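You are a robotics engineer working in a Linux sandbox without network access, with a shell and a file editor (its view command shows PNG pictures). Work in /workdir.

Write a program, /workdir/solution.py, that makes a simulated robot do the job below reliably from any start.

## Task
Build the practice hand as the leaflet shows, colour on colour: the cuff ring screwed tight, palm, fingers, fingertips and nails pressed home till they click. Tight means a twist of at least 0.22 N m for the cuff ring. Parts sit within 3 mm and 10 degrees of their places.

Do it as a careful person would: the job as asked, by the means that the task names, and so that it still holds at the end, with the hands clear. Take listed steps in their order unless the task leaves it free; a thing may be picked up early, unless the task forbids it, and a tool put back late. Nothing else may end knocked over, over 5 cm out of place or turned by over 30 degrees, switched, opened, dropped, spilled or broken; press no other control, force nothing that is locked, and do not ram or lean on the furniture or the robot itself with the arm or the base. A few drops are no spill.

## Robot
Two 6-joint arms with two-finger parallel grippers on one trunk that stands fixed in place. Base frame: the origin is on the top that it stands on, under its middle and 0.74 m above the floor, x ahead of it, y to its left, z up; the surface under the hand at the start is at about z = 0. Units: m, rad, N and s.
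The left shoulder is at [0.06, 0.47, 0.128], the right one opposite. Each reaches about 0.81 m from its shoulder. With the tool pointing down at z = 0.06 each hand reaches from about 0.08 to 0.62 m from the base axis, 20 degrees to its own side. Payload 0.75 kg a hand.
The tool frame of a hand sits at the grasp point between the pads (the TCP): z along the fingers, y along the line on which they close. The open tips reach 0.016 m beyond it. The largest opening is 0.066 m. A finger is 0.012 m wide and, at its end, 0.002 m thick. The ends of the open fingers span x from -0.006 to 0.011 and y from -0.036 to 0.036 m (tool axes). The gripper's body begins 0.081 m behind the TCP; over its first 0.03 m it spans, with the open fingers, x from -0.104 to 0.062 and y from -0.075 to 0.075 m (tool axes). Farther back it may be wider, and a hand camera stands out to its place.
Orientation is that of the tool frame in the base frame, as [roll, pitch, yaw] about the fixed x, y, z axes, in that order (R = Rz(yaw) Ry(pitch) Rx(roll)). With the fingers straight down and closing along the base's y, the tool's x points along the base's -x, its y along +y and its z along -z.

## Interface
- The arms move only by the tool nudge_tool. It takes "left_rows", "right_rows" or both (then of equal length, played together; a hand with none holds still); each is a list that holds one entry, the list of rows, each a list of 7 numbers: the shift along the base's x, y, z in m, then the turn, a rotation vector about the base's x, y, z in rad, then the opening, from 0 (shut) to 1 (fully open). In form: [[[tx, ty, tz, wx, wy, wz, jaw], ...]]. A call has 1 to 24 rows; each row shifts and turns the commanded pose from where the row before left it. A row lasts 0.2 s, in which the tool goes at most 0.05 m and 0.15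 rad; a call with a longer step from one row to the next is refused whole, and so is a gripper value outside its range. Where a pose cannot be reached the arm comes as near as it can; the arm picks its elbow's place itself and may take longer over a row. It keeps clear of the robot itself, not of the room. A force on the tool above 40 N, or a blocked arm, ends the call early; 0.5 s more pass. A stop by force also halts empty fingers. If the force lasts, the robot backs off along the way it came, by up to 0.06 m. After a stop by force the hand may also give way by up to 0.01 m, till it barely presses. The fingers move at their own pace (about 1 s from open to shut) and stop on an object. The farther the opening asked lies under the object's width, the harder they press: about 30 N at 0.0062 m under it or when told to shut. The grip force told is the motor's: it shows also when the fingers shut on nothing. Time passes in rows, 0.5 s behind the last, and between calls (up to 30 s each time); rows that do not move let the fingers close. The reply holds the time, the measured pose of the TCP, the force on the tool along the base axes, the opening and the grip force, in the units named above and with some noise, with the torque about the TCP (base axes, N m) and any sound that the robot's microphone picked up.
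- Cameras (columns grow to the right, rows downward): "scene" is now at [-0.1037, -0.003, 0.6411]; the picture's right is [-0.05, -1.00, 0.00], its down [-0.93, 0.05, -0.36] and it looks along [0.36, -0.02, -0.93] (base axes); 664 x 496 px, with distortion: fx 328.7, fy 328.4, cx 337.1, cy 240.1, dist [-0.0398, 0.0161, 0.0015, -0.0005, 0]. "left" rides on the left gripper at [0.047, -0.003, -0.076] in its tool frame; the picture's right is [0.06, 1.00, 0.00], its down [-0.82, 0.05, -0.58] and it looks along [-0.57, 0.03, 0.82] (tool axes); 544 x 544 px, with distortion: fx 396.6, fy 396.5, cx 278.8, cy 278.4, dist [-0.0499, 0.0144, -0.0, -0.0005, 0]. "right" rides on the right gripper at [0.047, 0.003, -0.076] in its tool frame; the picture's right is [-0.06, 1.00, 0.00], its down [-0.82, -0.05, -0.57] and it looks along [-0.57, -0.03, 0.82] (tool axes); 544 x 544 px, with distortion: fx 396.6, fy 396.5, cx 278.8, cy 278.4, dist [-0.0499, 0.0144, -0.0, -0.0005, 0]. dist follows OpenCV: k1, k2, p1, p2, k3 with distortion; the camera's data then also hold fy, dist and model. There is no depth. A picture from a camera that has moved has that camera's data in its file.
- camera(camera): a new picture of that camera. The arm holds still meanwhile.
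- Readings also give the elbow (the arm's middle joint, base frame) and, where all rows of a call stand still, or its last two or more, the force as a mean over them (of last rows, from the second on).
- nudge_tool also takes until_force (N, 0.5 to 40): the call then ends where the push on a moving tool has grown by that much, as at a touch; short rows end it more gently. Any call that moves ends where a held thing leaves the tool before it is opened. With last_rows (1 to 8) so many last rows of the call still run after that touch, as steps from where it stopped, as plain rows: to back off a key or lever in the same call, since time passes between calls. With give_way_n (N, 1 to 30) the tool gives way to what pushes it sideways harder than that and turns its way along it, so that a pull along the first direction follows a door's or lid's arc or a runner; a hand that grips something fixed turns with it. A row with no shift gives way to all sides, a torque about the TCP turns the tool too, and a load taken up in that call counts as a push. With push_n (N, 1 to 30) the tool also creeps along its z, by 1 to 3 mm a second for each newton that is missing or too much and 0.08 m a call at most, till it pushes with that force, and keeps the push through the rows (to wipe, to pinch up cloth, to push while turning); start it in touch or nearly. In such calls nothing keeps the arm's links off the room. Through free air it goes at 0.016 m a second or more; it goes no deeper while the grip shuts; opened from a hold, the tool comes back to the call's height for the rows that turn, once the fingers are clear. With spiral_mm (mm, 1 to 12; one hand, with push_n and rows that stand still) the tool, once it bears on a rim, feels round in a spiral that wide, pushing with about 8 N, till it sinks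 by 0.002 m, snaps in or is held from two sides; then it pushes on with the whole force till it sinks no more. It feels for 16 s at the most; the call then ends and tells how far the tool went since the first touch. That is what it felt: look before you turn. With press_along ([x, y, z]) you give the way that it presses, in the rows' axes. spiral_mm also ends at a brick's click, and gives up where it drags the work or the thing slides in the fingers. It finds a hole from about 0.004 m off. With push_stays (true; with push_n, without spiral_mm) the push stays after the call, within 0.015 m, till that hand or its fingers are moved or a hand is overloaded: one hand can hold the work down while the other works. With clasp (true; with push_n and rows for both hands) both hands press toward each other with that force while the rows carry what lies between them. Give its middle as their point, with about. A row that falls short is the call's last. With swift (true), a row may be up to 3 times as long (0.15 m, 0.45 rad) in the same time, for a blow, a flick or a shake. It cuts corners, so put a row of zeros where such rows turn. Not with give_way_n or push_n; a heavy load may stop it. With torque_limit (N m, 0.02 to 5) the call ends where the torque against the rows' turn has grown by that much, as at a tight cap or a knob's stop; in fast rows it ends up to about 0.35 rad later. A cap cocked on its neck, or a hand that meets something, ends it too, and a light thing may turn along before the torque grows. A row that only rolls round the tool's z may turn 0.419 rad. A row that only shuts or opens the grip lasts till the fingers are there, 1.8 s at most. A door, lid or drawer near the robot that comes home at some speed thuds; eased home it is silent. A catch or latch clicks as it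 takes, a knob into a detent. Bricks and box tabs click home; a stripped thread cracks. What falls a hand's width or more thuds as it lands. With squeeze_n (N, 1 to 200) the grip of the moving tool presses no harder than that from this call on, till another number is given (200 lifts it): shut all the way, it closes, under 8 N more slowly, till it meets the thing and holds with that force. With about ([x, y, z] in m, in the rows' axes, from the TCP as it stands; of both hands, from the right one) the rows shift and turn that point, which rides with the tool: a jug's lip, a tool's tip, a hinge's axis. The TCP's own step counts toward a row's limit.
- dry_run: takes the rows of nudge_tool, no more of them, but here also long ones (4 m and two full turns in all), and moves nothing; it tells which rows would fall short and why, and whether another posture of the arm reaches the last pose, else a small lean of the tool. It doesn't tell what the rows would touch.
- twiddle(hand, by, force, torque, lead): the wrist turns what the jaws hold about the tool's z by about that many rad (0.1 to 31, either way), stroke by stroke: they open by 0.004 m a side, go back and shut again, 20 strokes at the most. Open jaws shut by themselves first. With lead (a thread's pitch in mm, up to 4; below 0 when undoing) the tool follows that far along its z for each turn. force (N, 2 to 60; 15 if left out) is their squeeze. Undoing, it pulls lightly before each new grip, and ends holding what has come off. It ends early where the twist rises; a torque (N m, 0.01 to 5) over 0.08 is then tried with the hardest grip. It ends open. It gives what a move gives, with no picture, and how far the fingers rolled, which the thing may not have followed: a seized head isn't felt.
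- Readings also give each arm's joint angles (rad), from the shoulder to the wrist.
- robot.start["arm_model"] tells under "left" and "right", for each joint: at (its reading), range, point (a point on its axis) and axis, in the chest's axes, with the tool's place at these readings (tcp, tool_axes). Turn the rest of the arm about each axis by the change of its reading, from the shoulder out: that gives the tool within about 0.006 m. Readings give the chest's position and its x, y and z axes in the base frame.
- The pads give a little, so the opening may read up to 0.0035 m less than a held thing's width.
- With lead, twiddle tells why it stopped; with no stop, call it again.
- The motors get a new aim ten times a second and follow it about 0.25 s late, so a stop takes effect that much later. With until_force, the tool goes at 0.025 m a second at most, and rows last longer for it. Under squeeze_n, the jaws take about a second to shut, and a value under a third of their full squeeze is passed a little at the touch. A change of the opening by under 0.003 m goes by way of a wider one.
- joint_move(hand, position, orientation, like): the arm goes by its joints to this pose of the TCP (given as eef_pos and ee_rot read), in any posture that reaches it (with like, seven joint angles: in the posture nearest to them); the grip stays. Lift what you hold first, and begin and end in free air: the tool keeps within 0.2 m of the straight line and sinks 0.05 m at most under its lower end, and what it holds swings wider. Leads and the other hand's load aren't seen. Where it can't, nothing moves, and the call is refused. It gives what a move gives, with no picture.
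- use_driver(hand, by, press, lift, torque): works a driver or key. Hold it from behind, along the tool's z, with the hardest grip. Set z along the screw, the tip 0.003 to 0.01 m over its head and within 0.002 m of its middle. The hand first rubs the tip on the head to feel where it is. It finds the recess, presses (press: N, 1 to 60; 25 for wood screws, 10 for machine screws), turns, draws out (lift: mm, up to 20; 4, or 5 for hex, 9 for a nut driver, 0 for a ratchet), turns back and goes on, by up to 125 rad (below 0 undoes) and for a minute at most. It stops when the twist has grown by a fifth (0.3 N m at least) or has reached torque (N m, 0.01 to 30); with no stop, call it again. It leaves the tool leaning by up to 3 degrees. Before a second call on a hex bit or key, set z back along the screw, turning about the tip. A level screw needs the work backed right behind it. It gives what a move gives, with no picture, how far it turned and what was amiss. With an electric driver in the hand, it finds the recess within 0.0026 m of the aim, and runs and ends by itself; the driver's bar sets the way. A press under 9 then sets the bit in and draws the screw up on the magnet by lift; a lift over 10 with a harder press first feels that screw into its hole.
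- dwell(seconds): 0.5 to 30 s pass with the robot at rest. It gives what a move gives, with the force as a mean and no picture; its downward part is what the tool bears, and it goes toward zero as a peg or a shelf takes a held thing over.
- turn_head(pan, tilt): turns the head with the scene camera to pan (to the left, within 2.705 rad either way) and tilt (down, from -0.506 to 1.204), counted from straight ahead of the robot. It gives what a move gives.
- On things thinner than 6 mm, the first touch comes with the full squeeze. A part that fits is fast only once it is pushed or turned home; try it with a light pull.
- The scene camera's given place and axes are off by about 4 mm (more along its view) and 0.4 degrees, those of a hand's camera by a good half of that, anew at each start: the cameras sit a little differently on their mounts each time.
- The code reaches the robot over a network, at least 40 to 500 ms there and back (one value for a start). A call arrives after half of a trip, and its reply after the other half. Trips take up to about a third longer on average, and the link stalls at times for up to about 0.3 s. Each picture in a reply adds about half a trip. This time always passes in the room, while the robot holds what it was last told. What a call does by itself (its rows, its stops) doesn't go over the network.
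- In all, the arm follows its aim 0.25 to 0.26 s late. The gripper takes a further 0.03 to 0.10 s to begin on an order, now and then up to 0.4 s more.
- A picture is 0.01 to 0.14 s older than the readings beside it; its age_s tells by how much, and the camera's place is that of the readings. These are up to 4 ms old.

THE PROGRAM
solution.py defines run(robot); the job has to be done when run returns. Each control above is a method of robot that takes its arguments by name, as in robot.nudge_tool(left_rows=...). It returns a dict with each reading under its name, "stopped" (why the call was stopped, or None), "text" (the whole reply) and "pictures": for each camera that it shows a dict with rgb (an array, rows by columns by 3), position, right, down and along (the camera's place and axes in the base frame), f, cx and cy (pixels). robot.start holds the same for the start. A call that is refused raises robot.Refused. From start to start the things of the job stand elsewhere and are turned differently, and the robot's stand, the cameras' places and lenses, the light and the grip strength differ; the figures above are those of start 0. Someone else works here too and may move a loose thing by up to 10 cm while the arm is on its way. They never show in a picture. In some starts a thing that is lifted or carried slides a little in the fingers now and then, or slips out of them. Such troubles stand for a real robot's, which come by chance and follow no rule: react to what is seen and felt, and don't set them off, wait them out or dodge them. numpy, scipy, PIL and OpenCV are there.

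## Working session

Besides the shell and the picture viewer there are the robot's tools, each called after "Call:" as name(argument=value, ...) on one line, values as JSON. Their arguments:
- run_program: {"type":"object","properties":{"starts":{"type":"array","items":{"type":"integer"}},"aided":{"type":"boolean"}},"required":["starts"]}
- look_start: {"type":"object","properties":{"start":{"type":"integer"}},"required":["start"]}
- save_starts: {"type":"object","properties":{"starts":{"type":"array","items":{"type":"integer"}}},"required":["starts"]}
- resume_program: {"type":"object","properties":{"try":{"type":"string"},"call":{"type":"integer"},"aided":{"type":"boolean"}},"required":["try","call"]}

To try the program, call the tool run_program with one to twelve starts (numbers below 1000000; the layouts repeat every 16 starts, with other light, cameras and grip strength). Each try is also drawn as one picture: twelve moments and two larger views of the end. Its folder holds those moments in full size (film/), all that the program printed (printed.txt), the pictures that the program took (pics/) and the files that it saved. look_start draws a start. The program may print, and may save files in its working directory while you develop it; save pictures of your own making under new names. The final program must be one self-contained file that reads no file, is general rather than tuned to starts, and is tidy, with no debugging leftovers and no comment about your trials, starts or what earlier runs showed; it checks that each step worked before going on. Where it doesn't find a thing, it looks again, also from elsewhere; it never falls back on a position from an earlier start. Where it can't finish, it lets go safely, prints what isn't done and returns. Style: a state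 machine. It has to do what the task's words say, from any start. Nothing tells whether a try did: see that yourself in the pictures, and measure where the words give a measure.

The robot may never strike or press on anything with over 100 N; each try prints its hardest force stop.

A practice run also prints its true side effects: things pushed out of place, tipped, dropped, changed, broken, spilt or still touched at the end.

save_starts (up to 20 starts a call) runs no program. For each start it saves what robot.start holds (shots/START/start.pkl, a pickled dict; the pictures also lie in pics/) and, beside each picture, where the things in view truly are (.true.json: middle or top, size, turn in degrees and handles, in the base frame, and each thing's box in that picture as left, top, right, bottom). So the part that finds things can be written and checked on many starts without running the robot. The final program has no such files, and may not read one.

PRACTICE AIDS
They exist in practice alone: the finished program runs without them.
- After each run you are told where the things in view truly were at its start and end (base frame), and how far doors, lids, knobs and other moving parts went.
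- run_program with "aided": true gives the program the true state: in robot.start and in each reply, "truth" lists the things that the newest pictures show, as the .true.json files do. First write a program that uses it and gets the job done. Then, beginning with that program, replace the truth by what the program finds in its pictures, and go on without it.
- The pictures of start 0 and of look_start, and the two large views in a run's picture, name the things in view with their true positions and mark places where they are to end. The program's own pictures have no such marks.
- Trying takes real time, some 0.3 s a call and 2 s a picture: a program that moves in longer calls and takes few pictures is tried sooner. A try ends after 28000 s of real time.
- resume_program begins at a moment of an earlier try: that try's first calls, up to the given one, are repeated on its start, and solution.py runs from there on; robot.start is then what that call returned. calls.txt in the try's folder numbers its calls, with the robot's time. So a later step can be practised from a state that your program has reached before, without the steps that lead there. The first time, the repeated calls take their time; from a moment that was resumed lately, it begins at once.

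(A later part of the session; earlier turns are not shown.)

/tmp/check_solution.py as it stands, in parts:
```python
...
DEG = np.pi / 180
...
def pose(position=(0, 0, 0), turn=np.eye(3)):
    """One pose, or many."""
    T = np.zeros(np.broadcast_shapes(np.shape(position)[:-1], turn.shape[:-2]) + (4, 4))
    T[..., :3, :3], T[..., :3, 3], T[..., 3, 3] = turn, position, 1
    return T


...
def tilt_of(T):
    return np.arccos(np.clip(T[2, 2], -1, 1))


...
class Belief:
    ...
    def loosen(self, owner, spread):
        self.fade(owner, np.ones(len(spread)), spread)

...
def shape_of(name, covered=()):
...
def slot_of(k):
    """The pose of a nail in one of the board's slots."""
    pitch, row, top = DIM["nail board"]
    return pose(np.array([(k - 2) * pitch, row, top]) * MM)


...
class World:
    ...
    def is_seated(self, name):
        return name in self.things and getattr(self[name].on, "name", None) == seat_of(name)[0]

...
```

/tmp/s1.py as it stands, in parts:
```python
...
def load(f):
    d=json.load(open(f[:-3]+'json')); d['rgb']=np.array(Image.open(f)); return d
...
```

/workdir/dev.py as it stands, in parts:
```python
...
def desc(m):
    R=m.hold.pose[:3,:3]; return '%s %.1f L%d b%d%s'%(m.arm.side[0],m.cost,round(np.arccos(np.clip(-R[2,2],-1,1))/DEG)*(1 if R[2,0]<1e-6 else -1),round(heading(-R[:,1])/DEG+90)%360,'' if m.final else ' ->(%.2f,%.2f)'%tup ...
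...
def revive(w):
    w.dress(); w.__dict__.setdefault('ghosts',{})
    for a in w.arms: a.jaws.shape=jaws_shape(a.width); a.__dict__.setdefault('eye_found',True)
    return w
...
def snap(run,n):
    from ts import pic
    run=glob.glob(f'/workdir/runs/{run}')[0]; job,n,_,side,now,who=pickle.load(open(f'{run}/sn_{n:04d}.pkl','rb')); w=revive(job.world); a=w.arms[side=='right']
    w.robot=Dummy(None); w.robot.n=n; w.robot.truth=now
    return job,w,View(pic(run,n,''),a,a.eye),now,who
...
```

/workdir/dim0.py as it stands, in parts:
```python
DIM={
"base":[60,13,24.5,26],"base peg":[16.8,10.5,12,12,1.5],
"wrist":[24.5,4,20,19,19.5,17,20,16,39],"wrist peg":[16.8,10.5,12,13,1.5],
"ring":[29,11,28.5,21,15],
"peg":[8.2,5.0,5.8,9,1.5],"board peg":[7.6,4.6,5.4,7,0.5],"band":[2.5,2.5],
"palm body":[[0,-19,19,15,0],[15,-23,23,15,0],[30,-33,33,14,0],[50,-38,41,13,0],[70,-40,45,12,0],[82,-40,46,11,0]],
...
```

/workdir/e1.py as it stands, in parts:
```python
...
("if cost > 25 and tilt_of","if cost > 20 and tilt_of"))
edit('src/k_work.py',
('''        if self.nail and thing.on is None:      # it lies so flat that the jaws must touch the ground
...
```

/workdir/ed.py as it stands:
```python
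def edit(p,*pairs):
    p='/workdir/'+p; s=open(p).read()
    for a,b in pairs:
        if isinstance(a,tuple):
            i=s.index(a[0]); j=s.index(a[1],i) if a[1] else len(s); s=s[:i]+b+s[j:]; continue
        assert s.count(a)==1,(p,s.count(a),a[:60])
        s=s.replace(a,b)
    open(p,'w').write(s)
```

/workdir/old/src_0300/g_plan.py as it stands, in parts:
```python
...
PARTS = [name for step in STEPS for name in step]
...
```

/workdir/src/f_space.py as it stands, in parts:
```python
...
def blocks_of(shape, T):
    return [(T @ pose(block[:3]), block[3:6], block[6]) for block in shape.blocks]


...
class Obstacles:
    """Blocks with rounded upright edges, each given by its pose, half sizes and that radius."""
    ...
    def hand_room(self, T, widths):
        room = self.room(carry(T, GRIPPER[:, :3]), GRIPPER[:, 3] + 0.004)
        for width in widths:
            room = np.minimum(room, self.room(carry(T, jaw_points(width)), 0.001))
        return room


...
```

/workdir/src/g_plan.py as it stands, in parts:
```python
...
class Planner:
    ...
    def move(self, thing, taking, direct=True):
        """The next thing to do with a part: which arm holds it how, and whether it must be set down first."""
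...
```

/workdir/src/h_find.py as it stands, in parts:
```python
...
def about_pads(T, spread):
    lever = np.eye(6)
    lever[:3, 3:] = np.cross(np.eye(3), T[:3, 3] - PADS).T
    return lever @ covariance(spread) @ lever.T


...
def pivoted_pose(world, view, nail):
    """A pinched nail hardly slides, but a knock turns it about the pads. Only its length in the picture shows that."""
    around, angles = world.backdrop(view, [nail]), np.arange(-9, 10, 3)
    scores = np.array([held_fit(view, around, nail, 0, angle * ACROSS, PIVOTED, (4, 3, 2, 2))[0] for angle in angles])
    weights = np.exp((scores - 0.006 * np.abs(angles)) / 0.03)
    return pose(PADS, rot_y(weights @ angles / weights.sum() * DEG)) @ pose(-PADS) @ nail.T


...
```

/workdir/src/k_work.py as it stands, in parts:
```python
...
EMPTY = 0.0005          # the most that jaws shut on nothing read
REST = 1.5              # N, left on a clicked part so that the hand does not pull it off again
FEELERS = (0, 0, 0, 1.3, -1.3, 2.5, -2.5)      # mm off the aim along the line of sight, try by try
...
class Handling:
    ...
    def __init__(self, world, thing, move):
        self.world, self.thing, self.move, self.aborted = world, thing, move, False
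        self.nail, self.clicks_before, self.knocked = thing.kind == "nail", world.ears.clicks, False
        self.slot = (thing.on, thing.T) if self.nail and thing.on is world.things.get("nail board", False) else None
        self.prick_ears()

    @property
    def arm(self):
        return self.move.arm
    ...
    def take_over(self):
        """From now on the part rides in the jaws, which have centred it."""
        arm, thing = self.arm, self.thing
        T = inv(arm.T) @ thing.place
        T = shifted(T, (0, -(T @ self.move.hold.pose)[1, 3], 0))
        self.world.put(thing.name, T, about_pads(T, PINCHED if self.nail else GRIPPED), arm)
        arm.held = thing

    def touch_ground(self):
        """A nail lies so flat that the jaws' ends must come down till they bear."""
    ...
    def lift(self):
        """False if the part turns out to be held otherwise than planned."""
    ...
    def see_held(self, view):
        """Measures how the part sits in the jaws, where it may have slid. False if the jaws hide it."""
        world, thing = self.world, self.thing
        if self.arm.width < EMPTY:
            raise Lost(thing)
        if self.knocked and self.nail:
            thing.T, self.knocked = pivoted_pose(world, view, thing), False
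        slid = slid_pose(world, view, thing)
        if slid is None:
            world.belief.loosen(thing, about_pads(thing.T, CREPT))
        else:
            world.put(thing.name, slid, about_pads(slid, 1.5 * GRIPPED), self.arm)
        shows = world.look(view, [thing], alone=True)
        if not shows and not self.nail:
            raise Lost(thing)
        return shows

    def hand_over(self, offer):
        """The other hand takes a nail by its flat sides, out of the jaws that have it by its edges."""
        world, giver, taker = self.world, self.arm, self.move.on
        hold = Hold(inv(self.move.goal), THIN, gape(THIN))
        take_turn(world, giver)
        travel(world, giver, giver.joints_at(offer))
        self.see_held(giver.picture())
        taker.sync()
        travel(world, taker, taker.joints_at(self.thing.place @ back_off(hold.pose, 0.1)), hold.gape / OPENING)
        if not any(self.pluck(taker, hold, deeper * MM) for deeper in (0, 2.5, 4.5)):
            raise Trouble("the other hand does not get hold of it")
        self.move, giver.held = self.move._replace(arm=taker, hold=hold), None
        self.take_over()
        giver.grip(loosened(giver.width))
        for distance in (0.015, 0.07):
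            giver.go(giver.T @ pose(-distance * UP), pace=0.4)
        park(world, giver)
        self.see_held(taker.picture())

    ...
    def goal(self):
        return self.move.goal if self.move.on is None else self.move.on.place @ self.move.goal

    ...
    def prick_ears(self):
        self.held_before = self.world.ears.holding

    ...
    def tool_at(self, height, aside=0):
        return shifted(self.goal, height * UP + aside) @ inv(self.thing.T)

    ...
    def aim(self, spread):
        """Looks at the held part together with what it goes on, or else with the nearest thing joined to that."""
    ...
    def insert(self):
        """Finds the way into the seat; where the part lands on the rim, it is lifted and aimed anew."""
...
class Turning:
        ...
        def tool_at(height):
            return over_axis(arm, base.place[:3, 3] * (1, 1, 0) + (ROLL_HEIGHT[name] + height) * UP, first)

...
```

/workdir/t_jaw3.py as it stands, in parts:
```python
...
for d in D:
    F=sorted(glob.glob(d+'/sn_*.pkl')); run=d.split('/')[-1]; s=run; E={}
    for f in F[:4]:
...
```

View /workdir/v/m.png

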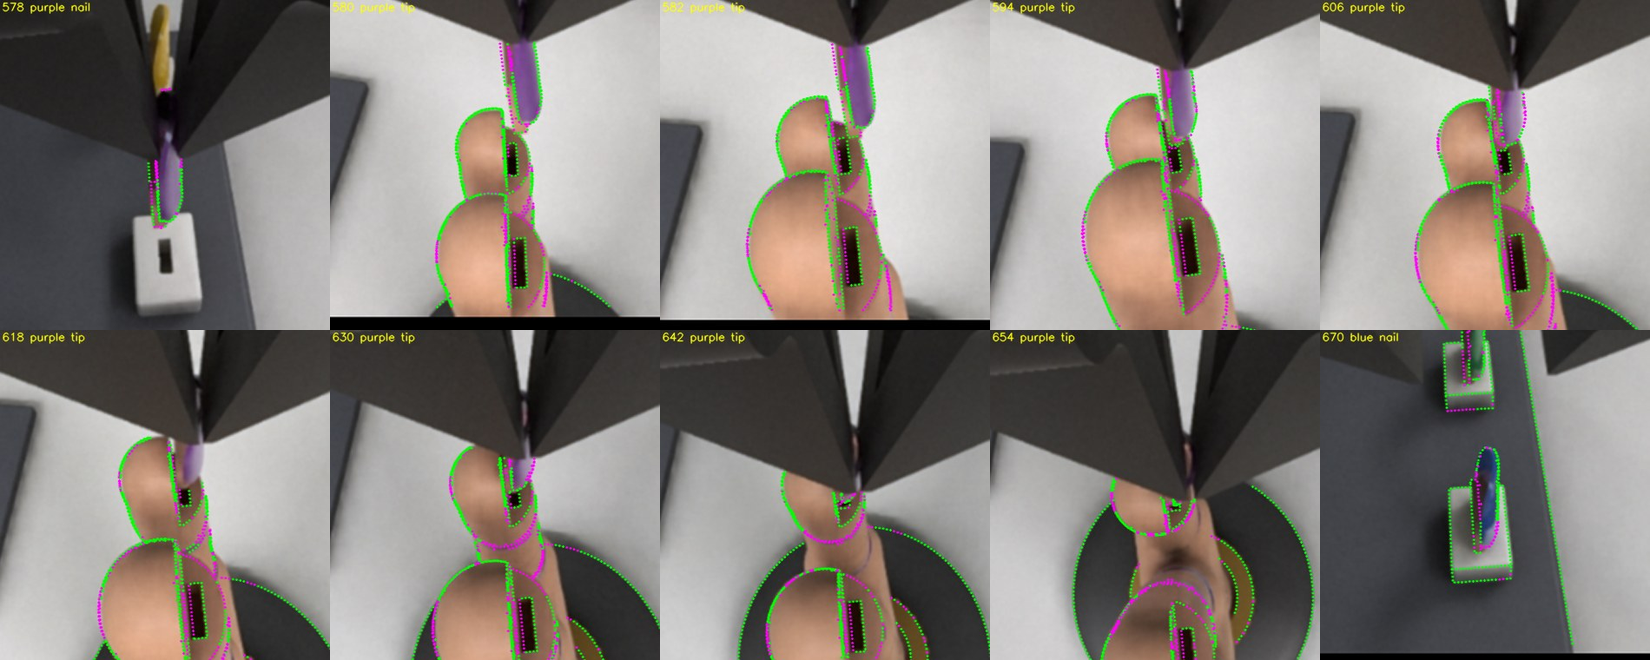

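```bash
cd /workdir && cat > t_room.py <<'E'
import sys; sys.path.insert(0,'/workdir')
import dev; from dev import *
def rooms(run,n):
    job,w,view,now,who=snap(run,n); h=job.handling; a=h.arm
    if who!='aim' or not h.move.final: return None
    out={}
    for name,t in w.things.items():
        if t is h.thing or not w.is_seated(name) if name in PARTS else True: continue
        o=Obstacles(blocks_of(t.shape,t.place)); r=o.hand_room(np.array([h.tool_at(z) for z in (0.012,0.006,0)]),[a.width])
        if r.min()<0.004: out[name]=(r*1e3).round(1).tolist()
    return h.thing.name,desc(h.move),(gap(h.thing.T,inv(h.move.hold.pose))*U).round(1).tolist(),out
if __name__=='__main__':
    for n in (580,582,594,606,618,630): print(n,rooms('050_start1056',n))
    for n in (682,712): 
        try: print(n,rooms('050_start1056',n))
        except Exception as e: print(e)
E
python3 t_room.py; grep -n "def seating" -A32 src/g_plan.py; grep -n "def holding" -A16 src/g_plan.py; grep -n "def holds_of" -A75 src/g_plan.py
```

```text
580 ('purple nail', 'r 3.5 L8 b0', [1.8, -1.3, -1.3, 1.8, 1.5, 0.4], {'purple tip': [13.4, 7.4, 1.8]})
582 ('purple nail', 'r 3.5 L8 b0', [4.6, -1.6, -0.5, 4.2, 6.0, -3.9], {'purple tip': [14.6, 8.7, 3.1]})
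594 ('purple nail', 'r 3.5 L8 b0', [4.7, -1.8, -0.1, 4.3, 6.3, -4.9], {'purple tip': [15.0, 9.1, 3.4]})
606 ('purple nail', 'r 3.5 L8 b0', [1.9, -1.3, 1.2, 3.8, 0.4, -4.1], {})
618 ('purple nail', 'r 3.5 L8 b0', [-1.6, -0.7, 1.6, 3.4, -6.7, -3.3], {})
630 ('purple nail', 'r 3.5 L8 b0', [-4.4, -0.7, 1.7, 3.5, -12.7, -3.1], {})
[Errno 2] No such file or directory: '/workdir/runs/050_start1056/sn_0682.pkl'
712 ('green nail', 'r 0.3 L16 b0', [-0.3, -1.7, 0.0, 2.6, 0.7, -1.7], {'green tip': [13.9, 7.9, 2.1]})
205:    def seating(self, thing):
206-        parent = seat_of(thing.name)[0]
207-        spaces = [self.space(arm, [thing.name] + [parent] * (thing.kind == "nail")) for arm in self.world.arms]
208-        hidden = np.max([hiding(thing.name, other) for other in [parent, *filter(self.world.is_seated, PARTS)]
209-                         if other != thing.name], 0)
210-        return hidden + self.reaching(thing.name, self.world["base"].place, spaces, crowding(thing.name, parent) > TIGHTEST)
211-
212-    def rolling(self, name, base):
213-        """The arm that can turn the base or the ring farthest at one go, and the ends of its stroke."""
214-        strokes = [(arm, self.space(arm, ["base", "wrist", "ring"]).free_roll(
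215-            over_axis(arm, base[:3, 3] * (1, 1, 0) + ROLL_HEIGHT[name] * UP))) for arm in self.world.arms]
216-
217-        def merit(arm, ends):
218-            return np.ptp(ends[:, 5]) + min(leeway(ends.mean(0)), 0.3) - 0.3 * is_parked(arm)
219-
220-        return max(((arm, ends) for arm, ends in strokes if ends is not None), default=None, key=lambda s: merit(*s))
221-
222-    def stances(self, thing):
223-        """Places to stand a part, and the turns that it may have at each."""
224-        if thing.kind != "nail":
225-            return self.free_spots(thing, norm(thing.shape.points[:, :2]).max()), np.ones(36, bool)
226-        nails = [t.place[:3, 3] for t in self.world.things.values() if t.kind == "nail" and t is not thing]
227-        slots = [self.world["nail board"].place @ slot_of(k) for k in range(5)]
228-        return [T for T in slots if all(norm(nail - T[:3, 3]) > 0.03 for nail in nails)], np.arange(36) % 18 == 0
229-
230-    def free_spots(self, thing, radius):
231-        world = self.world
232-        others = [t for t in world.things.values() if t is not thing]
233-        grid = np.array([(x, y, 0.012) for x in np.arange(0.05, 0.46, 0.015) for y in np.arange(-0.36, 0.37, 0.015)])
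234-        grid = grid[[cv2.pointPolygonTest(world.table, (x, y), True) > 0.01 for x, y, _ in grid]]
235-        blocks = furniture(world)[1:] + world.strangers + [b for t in others for b in blocks_of(t.shape, t.place)]
236-        room = Obstacles(blocks).room(grid[:, None], radius, 0.05)
237-        spots, merit = [], np.where(room > 0.012, room - 0.03 * np.abs(grid[:, 1]), -1)
258:    def holding(self, thing):
259-        """In place of the cost of taking a part: the hold that it is in, which costs nothing."""
260-        costs = np.full((2, len(holds_of(thing.name).poses)), np.inf)
261-        unlike = ((holds_of(thing.name).poses - inv(thing.T))[:, :3] * (1, 1, 1, 10)) ** 2
262-        costs[self.world.arms.index(thing.on), unlike.sum((1, 2)).argmin()] = 0
263-        return costs
264-
265-    def lying(self, thing, spots, onward):
266-        """The part laid down at each spot in every direction, what each arm and hold pays for being there,
267-        and what it costs to go on from there."""
268-        holds, turns = holds_of(thing.name), rot_z(BEARINGS[::3]) @ thing.place[:3, :3]
269-        heights = np.array([ground_under(self.world, spot) for spot in spots]) - (thing.shape.points @ turns[0, 2]).min()
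270-        lies = pose((spots[:, None] - turns @ thing.shape.middle) * (1, 1, 0) + heights[:, None, None] * UP, turns)
271-        downward = np.flatnonzero((thing.place @ holds.poses)[:, 2, 2] < -np.cos(50 * DEG))
272-        costs = np.full(lies.shape[:2] + onward.shape, np.inf)
273-        for a, arm in enumerate(self.world.arms):
274-            costs[..., a, downward] = self.space(arm, [thing.name], self.pegs(thing)).strain(
```

```bash
cd /workdir && cat > t_land.py <<'E'
import glob,re,sys
for d in sorted(sum([glob.glob('/workdir/runs/'+r) for r in sys.argv[1:]],[])):
    log=open(d+'/log.txt').read()
    for m in re.finditer(r'#(\d+) CARRY the (\w+ nail) ([lr] [^\n>]*)\n((?:[^#].*\n)*)#\d+ PUT.*\n((?:[^#].*\n)*)#\d+ (\w+)',log):
        low=re.findall(r'lower \d+ off \[([^\]]*)\] F \[[^\]]*\] w(\S+)',m.group(5)); low=[([float(x) for x in a.split(',')],w) for a,w in low]
        if len(low)>1 or m.group(6)!='LET_GO': print(d[-13:],m.group(1),m.group(2),m.group(3),' '.join('(%.1f,%.1f|%.1f w%s)'%(*a[:3],w) for a,w in low),m.group(6))
        else: print(end='')
E
python3 t_land.py '04[689]*' '050*'; python3 - <<'E'
import sys; sys.path.insert(0,'/workdir')
from dev import *
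for c in COLOURS: print(c,DIM[c+' tip'],shape_of(c+' tip').high*1e3,shape_of(c+' nail').low*1e3,shape_of(c+' nail').high*1e3)
print(ENTRY,HOVER)
E
```

```text
046_start1009 639 purple nail r 1.9 L16 b0 (0.3,0.8|7.0 w1.9) (0.3,1.3|6.9 w1.9) LET_GO
046_start1010 749 red nail l 0.3 L16 b0 (0.3,-1.6|4.8 w3.1) (-0.0,0.5|0.5 w3.1) LET_GO
046_start1021 1261 yellow nail r 0.3 L16 b0 (0.1,-0.0|-2.1 w2.9) RECOVER
046_start1021 1335 yellow nail r 2.3 L32 b0 (-0.4,1.1|0.3 w2.9) RECOVER
048_start1030 714 yellow nail r 0.4 L16 b0 (0.7,0.6|7.8 w2.5) (0.4,1.7|2.7 w2.5) LET_GO
048_start1030 755 red nail r 0.3 L16 b0 (2.9,1.4|6.8 w3.2) (-0.2,1.9|4.8 w3.2) LET_GO
048_start1031 714 green nail r 0.3 L16 b0 (1.8,0.8|7.1 w2.2) (1.0,1.5|0.7 w2.2) LET_GO
048_start1034 761 blue nail r 1.1 L24 b0 (0.4,0.1|7.8 w2.4) (1.1,1.0|8.0 w2.4) (1.4,-0.2|7.0 w2.4) (1.3,0.3|7.9 w2.4) (-1.1,0.1|6.7 w2.4) (0.9,1.3|8.2 w2.4) (0.9,-1.2|8.3 w2.4) (-0.1,0.5|7.3 w2.4) RECOVER
048_start1037 761 green nail r 0.8 L24 b0 (-0.1,0.3|6.4 w2.3) (-0.1,1.4|6.1 w2.3) (1.0,-0.6|6.8 w2.3) LET_GO
048_start1039 633 yellow nail r 0.3 L16 b180 (-0.2,0.9|5.5 w2.6) (0.4,1.4|4.6 w2.6) LET_GO
048_start1039 775 red nail r 0.4 L16 b0 (-0.1,0.3|5.6 w2.9) (-0.1,0.9|3.0 w2.9) LET_GO
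049_start1042 1192 green nail l 0.1 L16 b0 (0.5,0.6|6.6 w1.1) (0.5,1.1|2.2 w0.8) LET_GO
049_start1042 1277 yellow nail l 0.3 L16 b0 (-0.1,1.5|3.9 w4.2) RECOVER
049_start1045 647 green nail r 0.3 L16 b0 (-0.2,0.3|6.1 w2.7) (-0.2,0.6|2.7 w2.7) LET_GO
049_start1048 585 purple nail r 3.2 L24 b0 (1.4,1.3|8.0 w1.9) (0.7,1.8|6.1 w1.9) LET_GO
049_start1048 682 yellow nail r 0.3 L16 b0 (1.4,0.6|6.2 w2.3) (1.0,1.1|6.2 w2.3) (0.1,0.3|2.6 w2.3) LET_GO
049_start1052 791 red nail r 2.6 L8 b0 (-1.4,0.2|5.2 w2.6) (-0.4,0.8|0.8 w2.6) LET_GO
050_start1056 578 purple nail r 3.5 L8 b0 (0.6,1.1|12.6 w0.7) (1.6,1.6|12.2 w0.7) (-0.3,-0.3|11.7 w0.7) (0.1,0.5|12.1 w0.7) (-5.0,1.4|11.3 w0.7) (-0.5,1.5|12.0 w0.7) (1.8,0.1|5.2 w1.1) LET_GO
050_start1059 684 blue nail r 0.3 L16 b180  RECOVER
050_start1059 754 green nail r 2.8 L24 b180 (-0.4,0.2|5.4 w2.6) (-1.2,0.8|6.2 w2.6) LET_GO
050_start1062 636 blue nail r 0.4 L24 b0 (0.9,0.5|7.7 w2.3) (-0.3,1.3|4.5 w2.3) LET_GO
050_start1070 756 blue nail r 0.3 L16 b0 (2.0,0.5|11.3 w0.8) RECOVER
050_start1070 888 green nail r 0.4 L16 b0 (1.3,0.6|7.0 w2.7) (0.2,0.8|1.4 w2.7) LET_GO
050_start1074 642 purple nail l 0.4 L16 b180 (0.2,0.5|8.8 w1.5) (-0.3,-0.0|9.3 w1.3) (0.6,-0.4|8.5 w1.3) LET_GO
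red [10.3, 9.95, 21, 36, 3.1, 4.7] [10.49 10.49 35.95] [-8.64 -5.83 -6.5 ] [ 8.64  1.15 29.01]
yellow [8.94, 8.57, 25, 40, 2.6, 4.3] [ 9.12  9.12 39.96] [-7.47 -4.85 -6.5 ] [ 7.47  1.15 29.01]
green [9.17, 8.79, 28, 43, 2.8, 4.4] [ 9.34  9.34 42.96] [-7.79 -5.2  -6.5 ] [ 7.79  1.15 29.01]
blue [8.63, 8.29, 26, 41, 2.6, 4.4] [ 8.82  8.82 40.96] [-7.27 -4.89 -6.5 ] [ 7.27  1.15 29.01]
purple [8.07, 7.73, 21, 36, 2.4, 4.0] [ 8.26  8.26 35.96] [-6.77 -4.48 -6.5 ] [ 6.77  1.15 29.01]
{'wrist': 0.012, 'ring': 0.056, 'palm': 0.013, 'finger': 0.009, 'tip': 0.009, 'nail': 0.0064} 0.011
```

```bash
cd /workdir && grep -n "def slid_pose" -B12 -A62 src/*.py | cut -d- -f3- | cut -c1-170; grep -n "def touch" -A16 src/e_world.py; grep -h "SLID.*nail" runs/04[689]*/log.txt runs/050*/log.txt | cut -c1-100 | head -40; cat z2.py
```

```text
    more = overlap(view, around + [body], body) if thing.kind == "nail" else -0.005 * spin
    return body.match * (body.seen > 8) + more, body.T


def pivoted_pose(world, view, nail):
    """A pinched nail hardly slides, but a knock turns it about the pads. Only its length in the picture shows that."""
    around, angles = world.backdrop(view, [nail]), np.arange(-9, 10, 3)
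    scores = np.array([held_fit(view, around, nail, 0, angle * ACROSS, PIVOTED, (4, 3, 2, 2))[0] for angle in angles])
    weights = np.exp((scores - 0.006 * np.abs(angles)) / 0.03)
    return pose(PADS, rot_y(weights @ angles / weights.sum() * DEG)) @ pose(-PADS) @ nail.T


src/h_find.py:277:def slid_pose(world, view, thing):
    """The pose of a held part if it clearly sits otherwise in the jaws than thought, else None.
    A nail has too few clear edges to tell that, so there its colours must bear it out."""
    around, axis, nail = world.backdrop(view, [thing]), thing.T[:3, 2], thing.kind == "nail"
    as_thought, near = held_fit(view, around, thing, 0, np.zeros(3), CREPT + (PINCHED if nail else GRIPPED / 2),
                                (8, 6, 4, 3, 2, 2))
    if as_thought < (1.0 if nail else 0.5) or norm((carry(near @ inv(thing.T), PADS) - PADS)[::2]) < 0.0013:
        near = None
    if as_thought > (1.15 if nail else 0.76):
        return near
    if nail:
        starts = [(drop * MM, angle * ACROSS) for drop in (0, 4, 8) for angle in (0, -12, 12, -28, 28)]
    else:
        starts = [(0, way * turn) for way in (-1, 1) for turn in (9 * np.cross(axis, ACROSS), 12 * axis)]
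        starts += [(0, way * angle * ACROSS) for way in (-1, 1) for angle in (10, 20, 35, 50)[:2 if as_thought > 0.5 else 4]]
        starts += [(drop * np.ptp(thing.shape.points[:, 2]), np.zeros(3)) for drop in (0, 0.16)]
    score, T = max((held_fit(view, around, thing, *start, SLID * (0.55 if nail else 1), (14, 9, 6, 4, 3, 2, 2)[nail:])
                    for start in starts), key=lambda entry: entry[0])
    return T if score > (max(as_thought + 0.35, 1.0) if nail else max(as_thought + 0.04, thing.least_match)) else near
215:    def touch(self, thing, other, error, spread):
216-        """Learns from a touch that the thing is lower against the other than thought, by so much."""
217-        G, prior, J = self.doubt(thing, other)
218-        gain = prior @ J[2] / (J[2] @ prior @ J[2] + spread ** 2)
219-        self.belief.learn(G, prior, -gain * error, prior - np.outer(gain, J[2] @ prior))
220-
221-
222-def pixel_sway(view, loose, thing, point):
223-    """How a point of the thing moves in the picture as the loose things do."""
224-    uv = view.project(np.r_[[point], point + 1e-4 * np.eye(3)])
225-    moved = np.array([[(other in thing.chain()) - (k == 0)] for k, other in enumerate(loose)])
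226-    return (uv[1:] - uv[0]).T / 1e-4 @ sway_of(loose, point[None], moved)[0, :3]
227-
228-
229-def widest(J, prior):
230-    return np.sqrt(np.linalg.eigvalsh(J @ prior @ J.T)[-1])
231-
  SLID 695 red nail [-0.6, -1.7, -1.2, 1.1, 1.1, -2.3]
  SLID 661 purple nail [-4.0, 0.4, -1.6, -0.2, -1.4, 1.4]
  SLID 763 green nail [-4.0, 0.4, 1.5, -0.6, -6.9, -0.0]
  SLID 1194 green nail [7.9, 0.1, -0.1, 1.6, 9.6, -0.9]
  SLID 739 purple nail [-1.4, -0.3, -0.8, 3.9, 1.0, -0.5]
  SLID 580 purple nail [2.8, -0.3, 0.6, 2.2, 3.9, -3.8]
  SLID 783 red nail [-0.3, 0.4, 1.7, -0.9, -1.7, -0.1]
  SLID 758 blue nail [1.5, -0.3, 0.9, 0.9, 0.9, -1.9]
import sys; sys.path.insert(0,'/workdir')
import dev; from dev import *
run=sys.argv[1]
for n in map(int,sys.argv[2].split(',')):
    job,w,view,now,who=snap(run,n); h=job.handling; t=h.thing; tip=t.name.replace('nail','tip')
    allt=pickle.load(open(glob.glob(f'/workdir/runs/{run}/sn_{n:04d}.pkl')[0],'rb'))[2]
    G=h.goal[:3,:3]
    est=(t.middle-w[tip].middle)@G*1e3; tr=(np.array(allt[t.name]['centre'])-allt[tip]['centre'])@G*1e3
    print(n,'est',est,'true',tr,'tip yaw est %.1f'%(heading(w[tip].place[:3,0])/DEG),allt[tip]['yaw'],allt[tip]['tilt'],'nail yaw est %.1f'%(heading(t.place[:3,0])/DEG),allt[t.name]['yaw'],allt[t.name]['tilt'],allt[t.name]['foot_top_z'],'err',h.error@G*1e3)
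```

```bash
cd /workdir && sed -n 245,268p src/h_find.py; cat > t_slide.py <<'E'
import sys; sys.path.insert(0,'/workdir')
import dev; from dev import *
import re
# for every held-nail picture: width, and the true-minus-estimated place of the nail against its tip, after the look
for d in sorted(sum([glob.glob('/workdir/runs/'+r) for r in sys.argv[1:]],[])):
    w0={}
    for f in sorted(glob.glob(d+'/sn_*.pkl'))[80:]:
        job,n,truth,side,now,who=pickle.load(open(f,'rb')); h=job.handling
        if not h or not h.nail or h.arm.held is not h.thing or who not in('lift','aim','hand_over'): continue
        w=revive(job.world); t=h.thing; tip=t.name.replace('nail','tip')
        if who!='aim': w0[t.name]=h.arm.width; continue
        if not h.move.final: continue
        est=(t.middle-w[tip].middle); tr=(np.array(truth[t.name]['centre'])-truth[tip]['centre']) if tip in truth else est
        e=(tr-est)@h.goal[:3,:3]*1e3; dw=(h.arm.width-w0.get(t.name,h.arm.width))*1e3
        if abs(dw)>0.35 or abs(e[2])>2.2: print(d[-13:],n,t.name,'w %.1f dw %.1f'%(h.arm.width*1e3,dw),'true-est',e.round(1),'tilt',truth[t.name]['tilt'],flush=True)
E
(python3 t_slide.py '048*' > /tmp/b1.txt 2>&1 &); python3 t_slide.py '050*' '049*' ; cat /tmp/b1.txt
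```

```text
PIVOTED = np.array([0.0002, 0.0004, 0.0002, 1 * DEG, 0.2 * DEG, 1 * DEG])
PADS = np.array([PAD_MIDDLE, 0.0, 0.009])
ACROSS = np.array([0.0, 1.0, 0.0])


def about_pads(T, spread):
    lever = np.eye(6)
    lever[:3, 3:] = np.cross(np.eye(3), T[:3, 3] - PADS).T
    return lever @ covariance(spread) @ lever.T


def held_fit(view, around, thing, drop, turn, spread, reaches):
    """How well a held part fits the picture, and at which pose, starting from one that is dropped and turned."""
    axis = thing.T[:3, 2]
    body = Body(thing.shape, pose(PADS - drop * axis, rot(turn * DEG)) @ pose(-PADS) @ thing.T, thing.on)
    loose, prior = [thing.on, body], block_diag(1e-12 * np.eye(6), about_pads(body.T, spread))
    starts = [thing.on.T, body.T]
    line_up(view, around + [body], loose, prior, [body])
    fit(view, around + [body], loose, prior, reaches, starts)
    spin = abs(gap(body.T, thing.T)[3:] @ axis) / DEG
    more = overlap(view, around + [body], body) if thing.kind == "nail" else -0.005 * spin
    return body.match * (body.seen > 8) + more, body.T


049_start1041 762 yellow nail w 2.4 dw 0.0 true-est [ 1.3 -0.3 -2.8] tilt 2
049_start1041 792 red nail w 1.2 dw -1.5 true-est [ 2.5 -0.5 -7.6] tilt 8
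049_start1041 795 red nail w 1.0 dw -1.7 true-est [ 2.4  0.1 -7.8] tilt 8
049_start1042 1194 green nail w 1.1 dw -1.6 true-est [-4.3 -1.1 -6.4] tilt 11
049_start1042 1196 green nail w 1.1 dw -1.6 true-est [ 1.5 -0.1 -2.8] tilt 5
049_start1042 1206 green nail w 1.1 dw -1.6 true-est [ 0.8  0.2 -2.3] tilt 5
049_start1042 1334 yellow nail w 2.9 dw -1.7 true-est [ 0.2 -0.6 -4.2] tilt 0
049_start1042 1336 yellow nail w 2.9 dw -1.7 true-est [-1.1  0.6 -4.7] tilt 2
048_start1030 716 yellow nail w 2.5 dw 0.0 true-est [ 0.4  0.2 -2.8] tilt 2
048_start1030 732 yellow nail w 2.5 dw 0.0 true-est [ 1.7 -0.4 -2.5] tilt 2Traceback (most recent call last):
  File "/workdir/t_slide.py", line 15, in <module>
    if abs(dw)>0.35 or abs(e[2])>2.2: print(d[-13:],n,t.name,'w %.1f dw %.1f'%(h.arm.width*1e3,dw),'true-est',e.round(1),'tilt',truth[t.name]['tilt'],flush=True)
                                                                                                                                ~~~~~^^^^^^^^
KeyError: 'purple nail'
```

```bash
cd /workdir && sed -i "s/truth\[t.name\]\['tilt'\]/truth.get(t.name,{}).get('tilt')/; s/if tip in truth else est/if tip in truth and t.name in truth else est/" t_slide.py; (python3 t_slide.py '048*' '046*' > /tmp/b1.txt 2>&1 &); python3 t_slide.py '050*'; grep -n "def nail_shape" -A26 src/b_shape.py; grep -n "nail" src/g_plan.py | head -30; sleep 8; cat /tmp/b1.txt
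```

```text
050_start1056 580 purple nail w 0.7 dw -1.5 true-est [0. 0. 0.] tilt None
050_start1056 582 purple nail w 0.7 dw -1.5 true-est [0. 0. 0.] tilt None
050_start1056 594 purple nail w 0.7 dw -1.5 true-est [0. 0. 0.] tilt None
050_start1056 606 purple nail w 0.7 dw -1.5 true-est [0. 0. 0.] tilt None
050_start1056 618 purple nail w 0.7 dw -1.5 true-est [0. 0. 0.] tilt None
050_start1056 630 purple nail w 0.7 dw -1.5 true-est [0. 0. 0.] tilt None
050_start1056 642 purple nail w 0.7 dw -1.5 true-est [0. 0. 0.] tilt None
050_start1056 654 purple nail w 1.1 dw -1.1 true-est [0. 0. 0.] tilt None
050_start1059 756 green nail w 2.6 dw -0.4 true-est [ 1.   0.5 -0.3] tilt 10
050_start1059 758 green nail w 2.6 dw -0.4 true-est [ 1.6 -0.5  0.1] tilt 10
050_start1059 958 blue nail w 1.9 dw -0.2 true-est [-1.7  0.8 -2.5] tilt 1
050_start1059 961 blue nail w 1.9 dw -0.2 true-est [-2.   0.6 -2.4] tilt 2
050_start1061 731 red nail w 3.2 dw 0.0 true-est [ 1.   0.1 -2.7] tilt 6
050_start1062 708 yellow nail w 2.3 dw 0.0 true-est [ 0.5  0.8 -2.9] tilt 5
050_start1062 710 yellow nail w 2.3 dw 0.0 true-est [ 1.3 -0.4 -2.3] tilt 4
050_start1067 737 red nail w 2.7 dw -0.4 true-est [-0.5 -0.2 -1. ] tilt 0
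050_start1067 740 red nail w 2.7 dw -0.4 true-est [-0.6  0.5  0. ] tilt 0
050_start1070 758 blue nail w 1.2 dw -0.8 true-est [ 1.9  0.2 -5.6] tilt 8
050_start1070 760 blue nail w 0.8 dw -1.2 true-est [ 1.9 -0.1 -7. ] tilt 7
050_start1070 863 blue nail w 2.0 dw -0.3 true-est [-0.9  0.3 -2.8] tilt 0
050_start1074 644 purple nail w 1.5 dw -0.6 true-est [0. 0. 0.] tilt None
050_start1074 647 purple nail w 1.5 dw -0.6 true-est [0. 0. 0.] tilt None
050_start1074 656 purple nail w 1.5 dw -0.6 true-est [0. 0. 0.] tilt None
050_start1074 666 purple nail w 1.3 dw -0.8 true-est [0. 0. 0.] tilt None
188:def nail_shape(colour, covered):
189-    """Its origin is the middle of the tab's root."""
190-    wide, front = DIM[colour + " nail"]
191-    back, curve = DIM["nail"]
192-    s = Shape()
193-    if not covered:
194-        tab_wide, deep, long, bevel = DIM["tab"]
195-        s.prism([box(0, 0, -long, tab_wide - 2 * bevel, deep - 0.6), box(0, 0, bevel - long, tab_wide, deep),
196-                 box(0, 0, 0, tab_wide, deep)], SKIN)
197-
198-    def arc(z, half, y):
199-        x = np.linspace(-1, 1, 9) * half
200-        return np.c_[x, y - front + x * x / (curve * wide), np.full(9, z)]
201-
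202-    arcs = [arc(z, share * wide / 2, y) for z, share, y in DIM["nail profile"]]
203-    shell, skin = s.surface(), s.surface()
204-    s.block([arcs[0], np.concatenate(arcs)], 0.5)
205-    for low, high in zip(arcs, arcs[1:]):
206-        s.add(np.r_[low, high, low + (0, 0.8, 0), high + (0, 0.8, 0)], PAINT[colour], shell)
207-    backing = np.concatenate([box(0, back - 0.7, z, share * wide, 1.4) for z, share in DIM["backing"]])
208-    for side in (-1, 1):
209-        s.add(backing, SKIN, skin, normal=(0, side, 0), trust=0.7, ahead=8 * side)
210-    return s.done()
211-
212-
213-def board_shape(nails):
214-    long, wide, high = DIM["board"]
3:ENTRY = dict(wrist=0.012, ring=0.056, palm=0.013, finger=0.009, tip=0.009, nail=0.0064)  # length of the way in
10:THIN = 0.003            # a nail between its flat sides
11:HANDOVER = 3.0          # what it costs to pass a nail from hand to hand
24:    """What it costs to set a part down and take it anew; a nail has to find a narrow slot for that."""
25:    return 7.0 if kind_of(name) == "nail" else 4.0
130:    if other == seat_of(name)[0] and kind_of(name) == "nail":
169:        """For a lying nail the jaws go deeper than its hold says; as much taller are the pegs on the boards."""
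172:                for T, half, radius in blocks_of(board.shape, board.place)[1:] if thing.kind == "nail" and thing.on is None]
207:        spaces = [self.space(arm, [thing.name] + [parent] * (thing.kind == "nail")) for arm in self.world.arms]
224:        if thing.kind != "nail":
226:        nails = [t.place[:3, 3] for t in self.world.things.values() if t.kind == "nail" and t is not thing]
227:        slots = [self.world["nail board"].place @ slot_of(k) for k in range(5)]
228:        return [T for T in slots if all(norm(nail - T[:3, 3]) > 0.03 for nail in nails)], np.arange(36) % 18 == 0
254:            space = self.space(arm, [thing.name] + ["nail board"] * (thing.kind == "nail"))
280:        spots = self.free_spots(thing, norm(thing.shape.high - thing.shape.middle))[:20 if thing.kind == "nail" else 8]
289:        """A nail that lies too close to something is drawn into the open, under the end of the shut jaws."""
316:        """If a nail stands so close to an arm's foot that the jaws hardly fit: the move that draws its board clear."""
317:        world, board = self.world, self.world["nail board"]
318:        nails, feet = [t for t in world.riders(board) if t.kind == "nail"], Obstacles(furniture(world)[4:])
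319:        places = np.array([[nail.place[:3, 3] for nail in nails]])
320:        if not nails or feet.room(places, 0)[0] > 0.028:
350:        passed_to, taken = np.isinf(holds.poor_view) & (direct and thing.kind == "nail"), (holds.cost + onward)[::-1]
355:            rake = self.raking(thing, onward) if thing.kind == "nail" and thing.on is None else NO_MOVE
366:        on = world["nail board"] if thing.kind == "nail" else None
412:        detour = detour[:, None] + 30 * np.isinf(taking).all(1)[:, None] if kind_of(name) == "nail" else detour.min()
046_start1009 770 yellow nail w 2.4 dw 0.0 true-est [ 0.9  0.2 -2.5] tilt 2
046_start1011 619 yellow nail w 2.5 dw 0.0 true-est [-0.3  1.  -2.4] tilt 0
046_start1011 674 blue nail w 2.5 dw -1.2 true-est [0.2 0.5 0.6] tilt 1
046_start1011 676 blue nail w 2.5 dw -1.2 true-est [0.6 0.1 0.5] tilt 0
046_start1018 699 red nail w 3.1 dw 0.0 true-est [ 0.6 -0.2 -2.7] tilt 3
046_start1021 1263 yellow nail w 2.9 dw 0.0 true-est [124.2  83.5 173.5] tilt 4
046_start1021 1265 yellow nail w 2.9 dw 0.0 true-est [124.1  81.8 172.2] tilt 4
046_start1021 1337 yellow nail w 2.9 dw 0.0 true-est [125.6  82.8 172.1] tilt 3
046_start1021 1339 yellow nail w 2.9 dw 0.0 true-est [123.9  83.8 171. ] tilt 3
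046_start1022 775 yellow nail w 2.3 dw -0.2 true-est [ 0.2 -0.8 -2.8] tilt 3
048_start1030 716 yellow nail w 2.5 dw 0.0 true-est [ 0.4  0.2 -2.8] tilt 2
048_start1030 732 yellow nail w 2.5 dw 0.0 true-est [ 1.7 -0.4 -2.5] tilt 2
048_start1034 765 blue nail w 2.4 dw 0.0 true-est [ 0.6  0.4 -2.6] tilt 2
048_start1034 816 blue nail w 2.4 dw 0.0 true-est [ 1.8  0.8 -2.6] tilt 9
```

```bash
cd /workdir && sed -n 238,246p src/h_find.py && python3 - <<'E'
from ed import edit
edit('src/k_work.py',("""        arm.held = thing

""","""        arm.held, self.first_width, self.sunk = thing, arm.width, 0.0

"""),
("""            thing.T, self.knocked = pivoted_pose(world, view, thing), False
""","""            thing.T, self.knocked = pivoted_pose(world, view, thing), False
        if self.nail and self.arm.width < min(self.first_width - 0.0005, THIN_END):
            self.follow_down()
"""),
("""    def hand_over(self, offer):
""","""    def follow_down(self):
        \"\"\"A nail that slides out of the jaws hardly shows it in the picture, but they close on its taper.\"\"\"
        thing, more = self.thing, min((self.first_width - self.arm.width) / TAPER, 0.0065) - self.sunk
        if more > 0.001:
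            thing.T, self.sunk = thing.T @ pose(-more * UP), self.sunk + more
            self.world.belief.loosen(thing, about_pads(thing.T, SUNK))

    def hand_over(self, offer):
"""),
("""        self.prick_ears()

    @property
    def arm(self):""","""        self.first_width = self.sunk = 0.0
        self.prick_ears()

    @property
    def arm(self):"""),
("""REST = 1.5 ""","""THIN_END = 0.0017       # what jaws read at most that have only a nail's free end
TAPER = 0.22            # how much thinner a nail gets along its length there
SUNK = np.array([0.0005, 0.0003, 0.0015, 1.5 * DEG, 3 * DEG, 1.5 * DEG])
REST = 1.5 """))
E
cat > t_sunk.py <<'E'
import sys; sys.path.insert(0,'/workdir')
import dev; from dev import *
for run,n,w0 in (('049_start1041',792,2.7),('049_start1042',1194,2.7),('050_start1070',758,2.0),('050_start1056',580,2.2),('050_start1074',644,2.1)):
  for fw in (0,w0):
    job,w,view,now,who=snap(run,n); h=job.handling; t=h.thing; tip=t.name.replace('nail','tip'); h.first_width=fw*1e-3; h.sunk=0; h.arm.picture=lambda:view
    truth=pickle.load(open(glob.glob(f'/workdir/runs/{run}/sn_{n:04d}.pkl')[0],'rb'))[2]
    h.aim(STANDING/3)
    est=(t.middle-w[tip].middle); tr=(np.array(truth[t.name]['centre'])-truth[tip]['centre']) if t.name in truth else est
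    print(run,n,fw,'true-est',((tr-est)@h.goal[:3,:3]*1e3).round(1),'tilt %.1f'%(tilt_of(t.place)/DEG),truth.get(t.name,{}).get('tilt'),'m %.2f'%t.match,'in hand',(gap(t.T,inv(h.move.hold.pose))*U).round(1))
E
python3 t_sunk.py
```

```text
# Spreads of a held part's pose, along and about the tool's axes.
GRIPPED = np.array([0.0006, 0.001, 0.0006, 2 * DEG, 2 * DEG, 2 * DEG])
PINCHED = np.array([0.0006, 0.0015, 0.0008, 3 * DEG, 2 * DEG, 4 * DEG])      # a nail, which the jaws may turn a little
CREPT = np.array([0.0005, 0.0001, 0.0005, 0.3 * DEG, 1.2 * DEG, 0.5 * DEG])
OFFERED = np.array([0.001] * 3 + [0.5 * DEG, 2 * DEG, 0.5 * DEG])      # as the other hand sees it
SLID = np.array([0.003, 0.0006, 0.003, 5 * DEG, 7 * DEG, 7 * DEG])
PIVOTED = np.array([0.0002, 0.0004, 0.0002, 1 * DEG, 0.2 * DEG, 1 * DEG])
PADS = np.array([PAD_MIDDLE, 0.0, 0.009])
049_start1041 792 0 true-est [ 2.3 -0.1 -7.7] tilt 0.7 8 m 0.43 in hand [-0.8 -2.5  0.6  3.2 -0.8 -1.3]
049_start1041 792 2.7 true-est [ 1.2 -0.2 -1.5] tilt 3.6 8 m 0.49 in hand [-0.6 -3.   7.1  4.2 -3.5 -2.6]
049_start1042 1194 0 true-est [ 1.4 -0.2 -2.9] tilt 6.0 11 m 0.68 in hand [7.9 0.9 3.5 7.9 6.6 7.7]
049_start1042 1194 2.7 true-est [ 0.  -0.5 -0.4] tilt 7.2 11 m 0.70 in hand [7.4 0.9 6.2 8.8 7.7 8.8]
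050_start1070 758 0 true-est [ 3.3 -0.3 -5.1] tilt 1.7 8 m 0.58 in hand [ 0.8 -2.2  1.   4.4  0.7 -4.3]
050_start1070 758 2.0 true-est [ 2.6 -0.3 -4.2] tilt 2.0 8 m 0.61 in hand [ 0.5 -2.2  2.1  4.   1.5 -3.4]
050_start1056 580 0 true-est [0. 0. 0.] tilt 5.6 None m 0.62 in hand [ 4.6 -1.6 -0.5  4.2  6.  -3.9]
050_start1056 580 2.2 true-est [0. 0. 0.] tilt 2.7 None m 0.66 in hand [ 3.4 -2.   5.9  4.1  1.8 -1.4]
050_start1074 644 0 true-est [0. 0. 0.] tilt 0.0 None m 0.55 in hand [ 0.7  2.2 -0.9 -4.5  1.4  2.3]
050_start1074 644 2.1 true-est [0. 0. 0.] tilt 2.1 None m 0.61 in hand [ 0.6  2.6  2.  -5.5 -0.2  3.3]
```

```bash
cd /workdir && python3 - <<'E'
from ed import edit
edit('src/k_work.py',("""        if self.knocked and self.nail:
            thing.T, self.knocked = pivoted_pose(world, view, thing), False
        if self.nail and self.arm.width < min(self.first_width - 0.0005, THIN_END):
            self.follow_down()
""","""        if self.nail and self.arm.width < min(self.first_width - 0.0005, THIN_END):
            self.follow_down()
        if self.knocked and self.nail:
            thing.T, self.knocked = pivoted_pose(world, view, thing), False
"""),("thing.T, self.sunk = thing.T @ pose(-more * UP), self.sunk + more","thing.T, self.sunk, self.knocked = thing.T @ pose(-more * UP), self.sunk + more, True"))
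E
python3 t_sunk.py | awk '$3!=0'; sed -i 's/SUNK = np.array(\[0.0005, 0.0003, 0.0015,/SUNK = np.array([0.0005, 0.0003, 0.0008,/' src/k_work.py; python3 t_sunk.py | awk '$3!=0'
```

```text
049_start1041 792 2.7 true-est [ 0.8 -0.3 -0.5] tilt 6.0 8 m 0.49 in hand [-1.3 -3.   8.2  4.4 -6.2 -2.6]
049_start1042 1194 2.7 true-est [ 0.6 -0.6 -2. ] tilt 10.7 11 m 0.53 in hand [ 8.3  1.6  4.   5.1 12.1  4.2]
050_start1070 758 2.0 true-est [ 2.5 -0.3 -4. ] tilt 1.9 8 m 0.59 in hand [ 0.5 -2.1  2.2  3.9  1.3 -3.3]
050_start1056 580 2.2 true-est [0. 0. 0.] tilt 2.8 None m 0.68 in hand [ 3.1 -2.1  6.1  4.3  1.  -1. ]
050_start1074 644 2.1 true-est [0. 0. 0.] tilt 3.1 None m 0.65 in hand [ 0.3  2.6  2.4 -5.6 -1.4  3.2]
049_start1041 792 2.7 true-est [ 1.1 -0.3 -1.1] tilt 5.4 8 m 0.50 in hand [-1.  -3.   7.5  4.4 -5.6 -2.3]
049_start1042 1194 2.7 true-est [ 0.3 -0.7 -1.5] tilt 10.7 11 m 0.54 in hand [ 8.2  1.6  4.6  5.2 12.   4.2]
050_start1070 758 2.0 true-est [ 2.3 -0.3 -3.7] tilt 2.1 8 m 0.61 in hand [ 0.4 -2.1  2.6  3.8  1.5 -3.2]
050_start1056 580 2.2 true-est [0. 0. 0.] tilt 2.7 None m 0.67 in hand [ 3.3 -2.   5.7  4.2  1.3 -1.3]
050_start1074 644 2.1 true-est [0. 0. 0.] tilt 3.0 None m 0.65 in hand [ 0.4  2.6  2.1 -5.5 -1.2  3.3]
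```

```bash
cd /workdir && python3 - <<'E'
from ed import edit
edit('src/k_work.py',("""thing.on is world.things.get("nail board", False) else None""","""thing.on is world["nail board"] else None"""),("0.0003, 0.0008, 1.5 * DEG, 3 * DEG","0.0003, 0.001, 1.5 * DEG, 3 * DEG"))
E
grep -n "def forget" -A14 src/e_world.py; cat > t_lift.py <<'E'
import sys; sys.path.insert(0,'/workdir')
import dev; from dev import *
for run,n in (('050_start1059',754),('050_start1059',684),('050_start1067',619)):
    job,w,view,now,who=snap(run,n); h=job.handling; h.first_width=h.arm.width; h.sunk=0; h.slot=(w['nail board'],slot_of(1)); a=h.arm
    a.picture=lambda:view; a.go=lambda *x,**k:print('  go',x[1:],k)
    try: print(run,n,h.lift())
    except Trouble as e: print(run,n,'trouble',e,a.held,h.thing.on.name)
E
python3 t_lift.py; python3 build.py /tmp/check_solution.py; cp -r src old/src_1530
```

```text
113:    def forget(self, thing):
114-        self.ghosts.update({other.name: blocks_of(other.shape, other.place) for other in self.riders(thing)
115-                            if thing.name in PARTS and self.is_seated(thing.name)})
116-        for other in self.riders(thing):
117-            del self.things[other.name]
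118-            self.belief.drop(other)
119-        self.dress()
120-
121-    def riders(self, thing):
122-        """The thing and all that is on it."""
123-        return [other for other in self.things.values() if thing in other.chain()]
124-
125-    def dress(self):
126-        """Leaves out of each shape the pegs and tabs that are hidden in another thing."""
127-        for thing in self.things.values():
  go () {'pace': 0.3, 'free': False}
  go () {'pace': 0.3, 'free': True}
  go (0.005,) {'pace': 0.2, 'free': False}
050_start1059 754 trouble the nail board is not where it was None nail board
  go () {'pace': 0.3, 'free': False}
  go () {'pace': 0.3, 'free': True}
050_start1059 684 True
  go () {'pace': 0.3, 'free': False}
  go () {'pace': 0.3, 'free': True}
050_start1067 619 True
undefined set()
unused {None, '__getitem__', 'recover', 'turn_base', 'choose', 'inspect', 'ready', 'shift_board', 'finish', 'survey'}
set only set()
attrs? set()
3391 lines; long: 0
```

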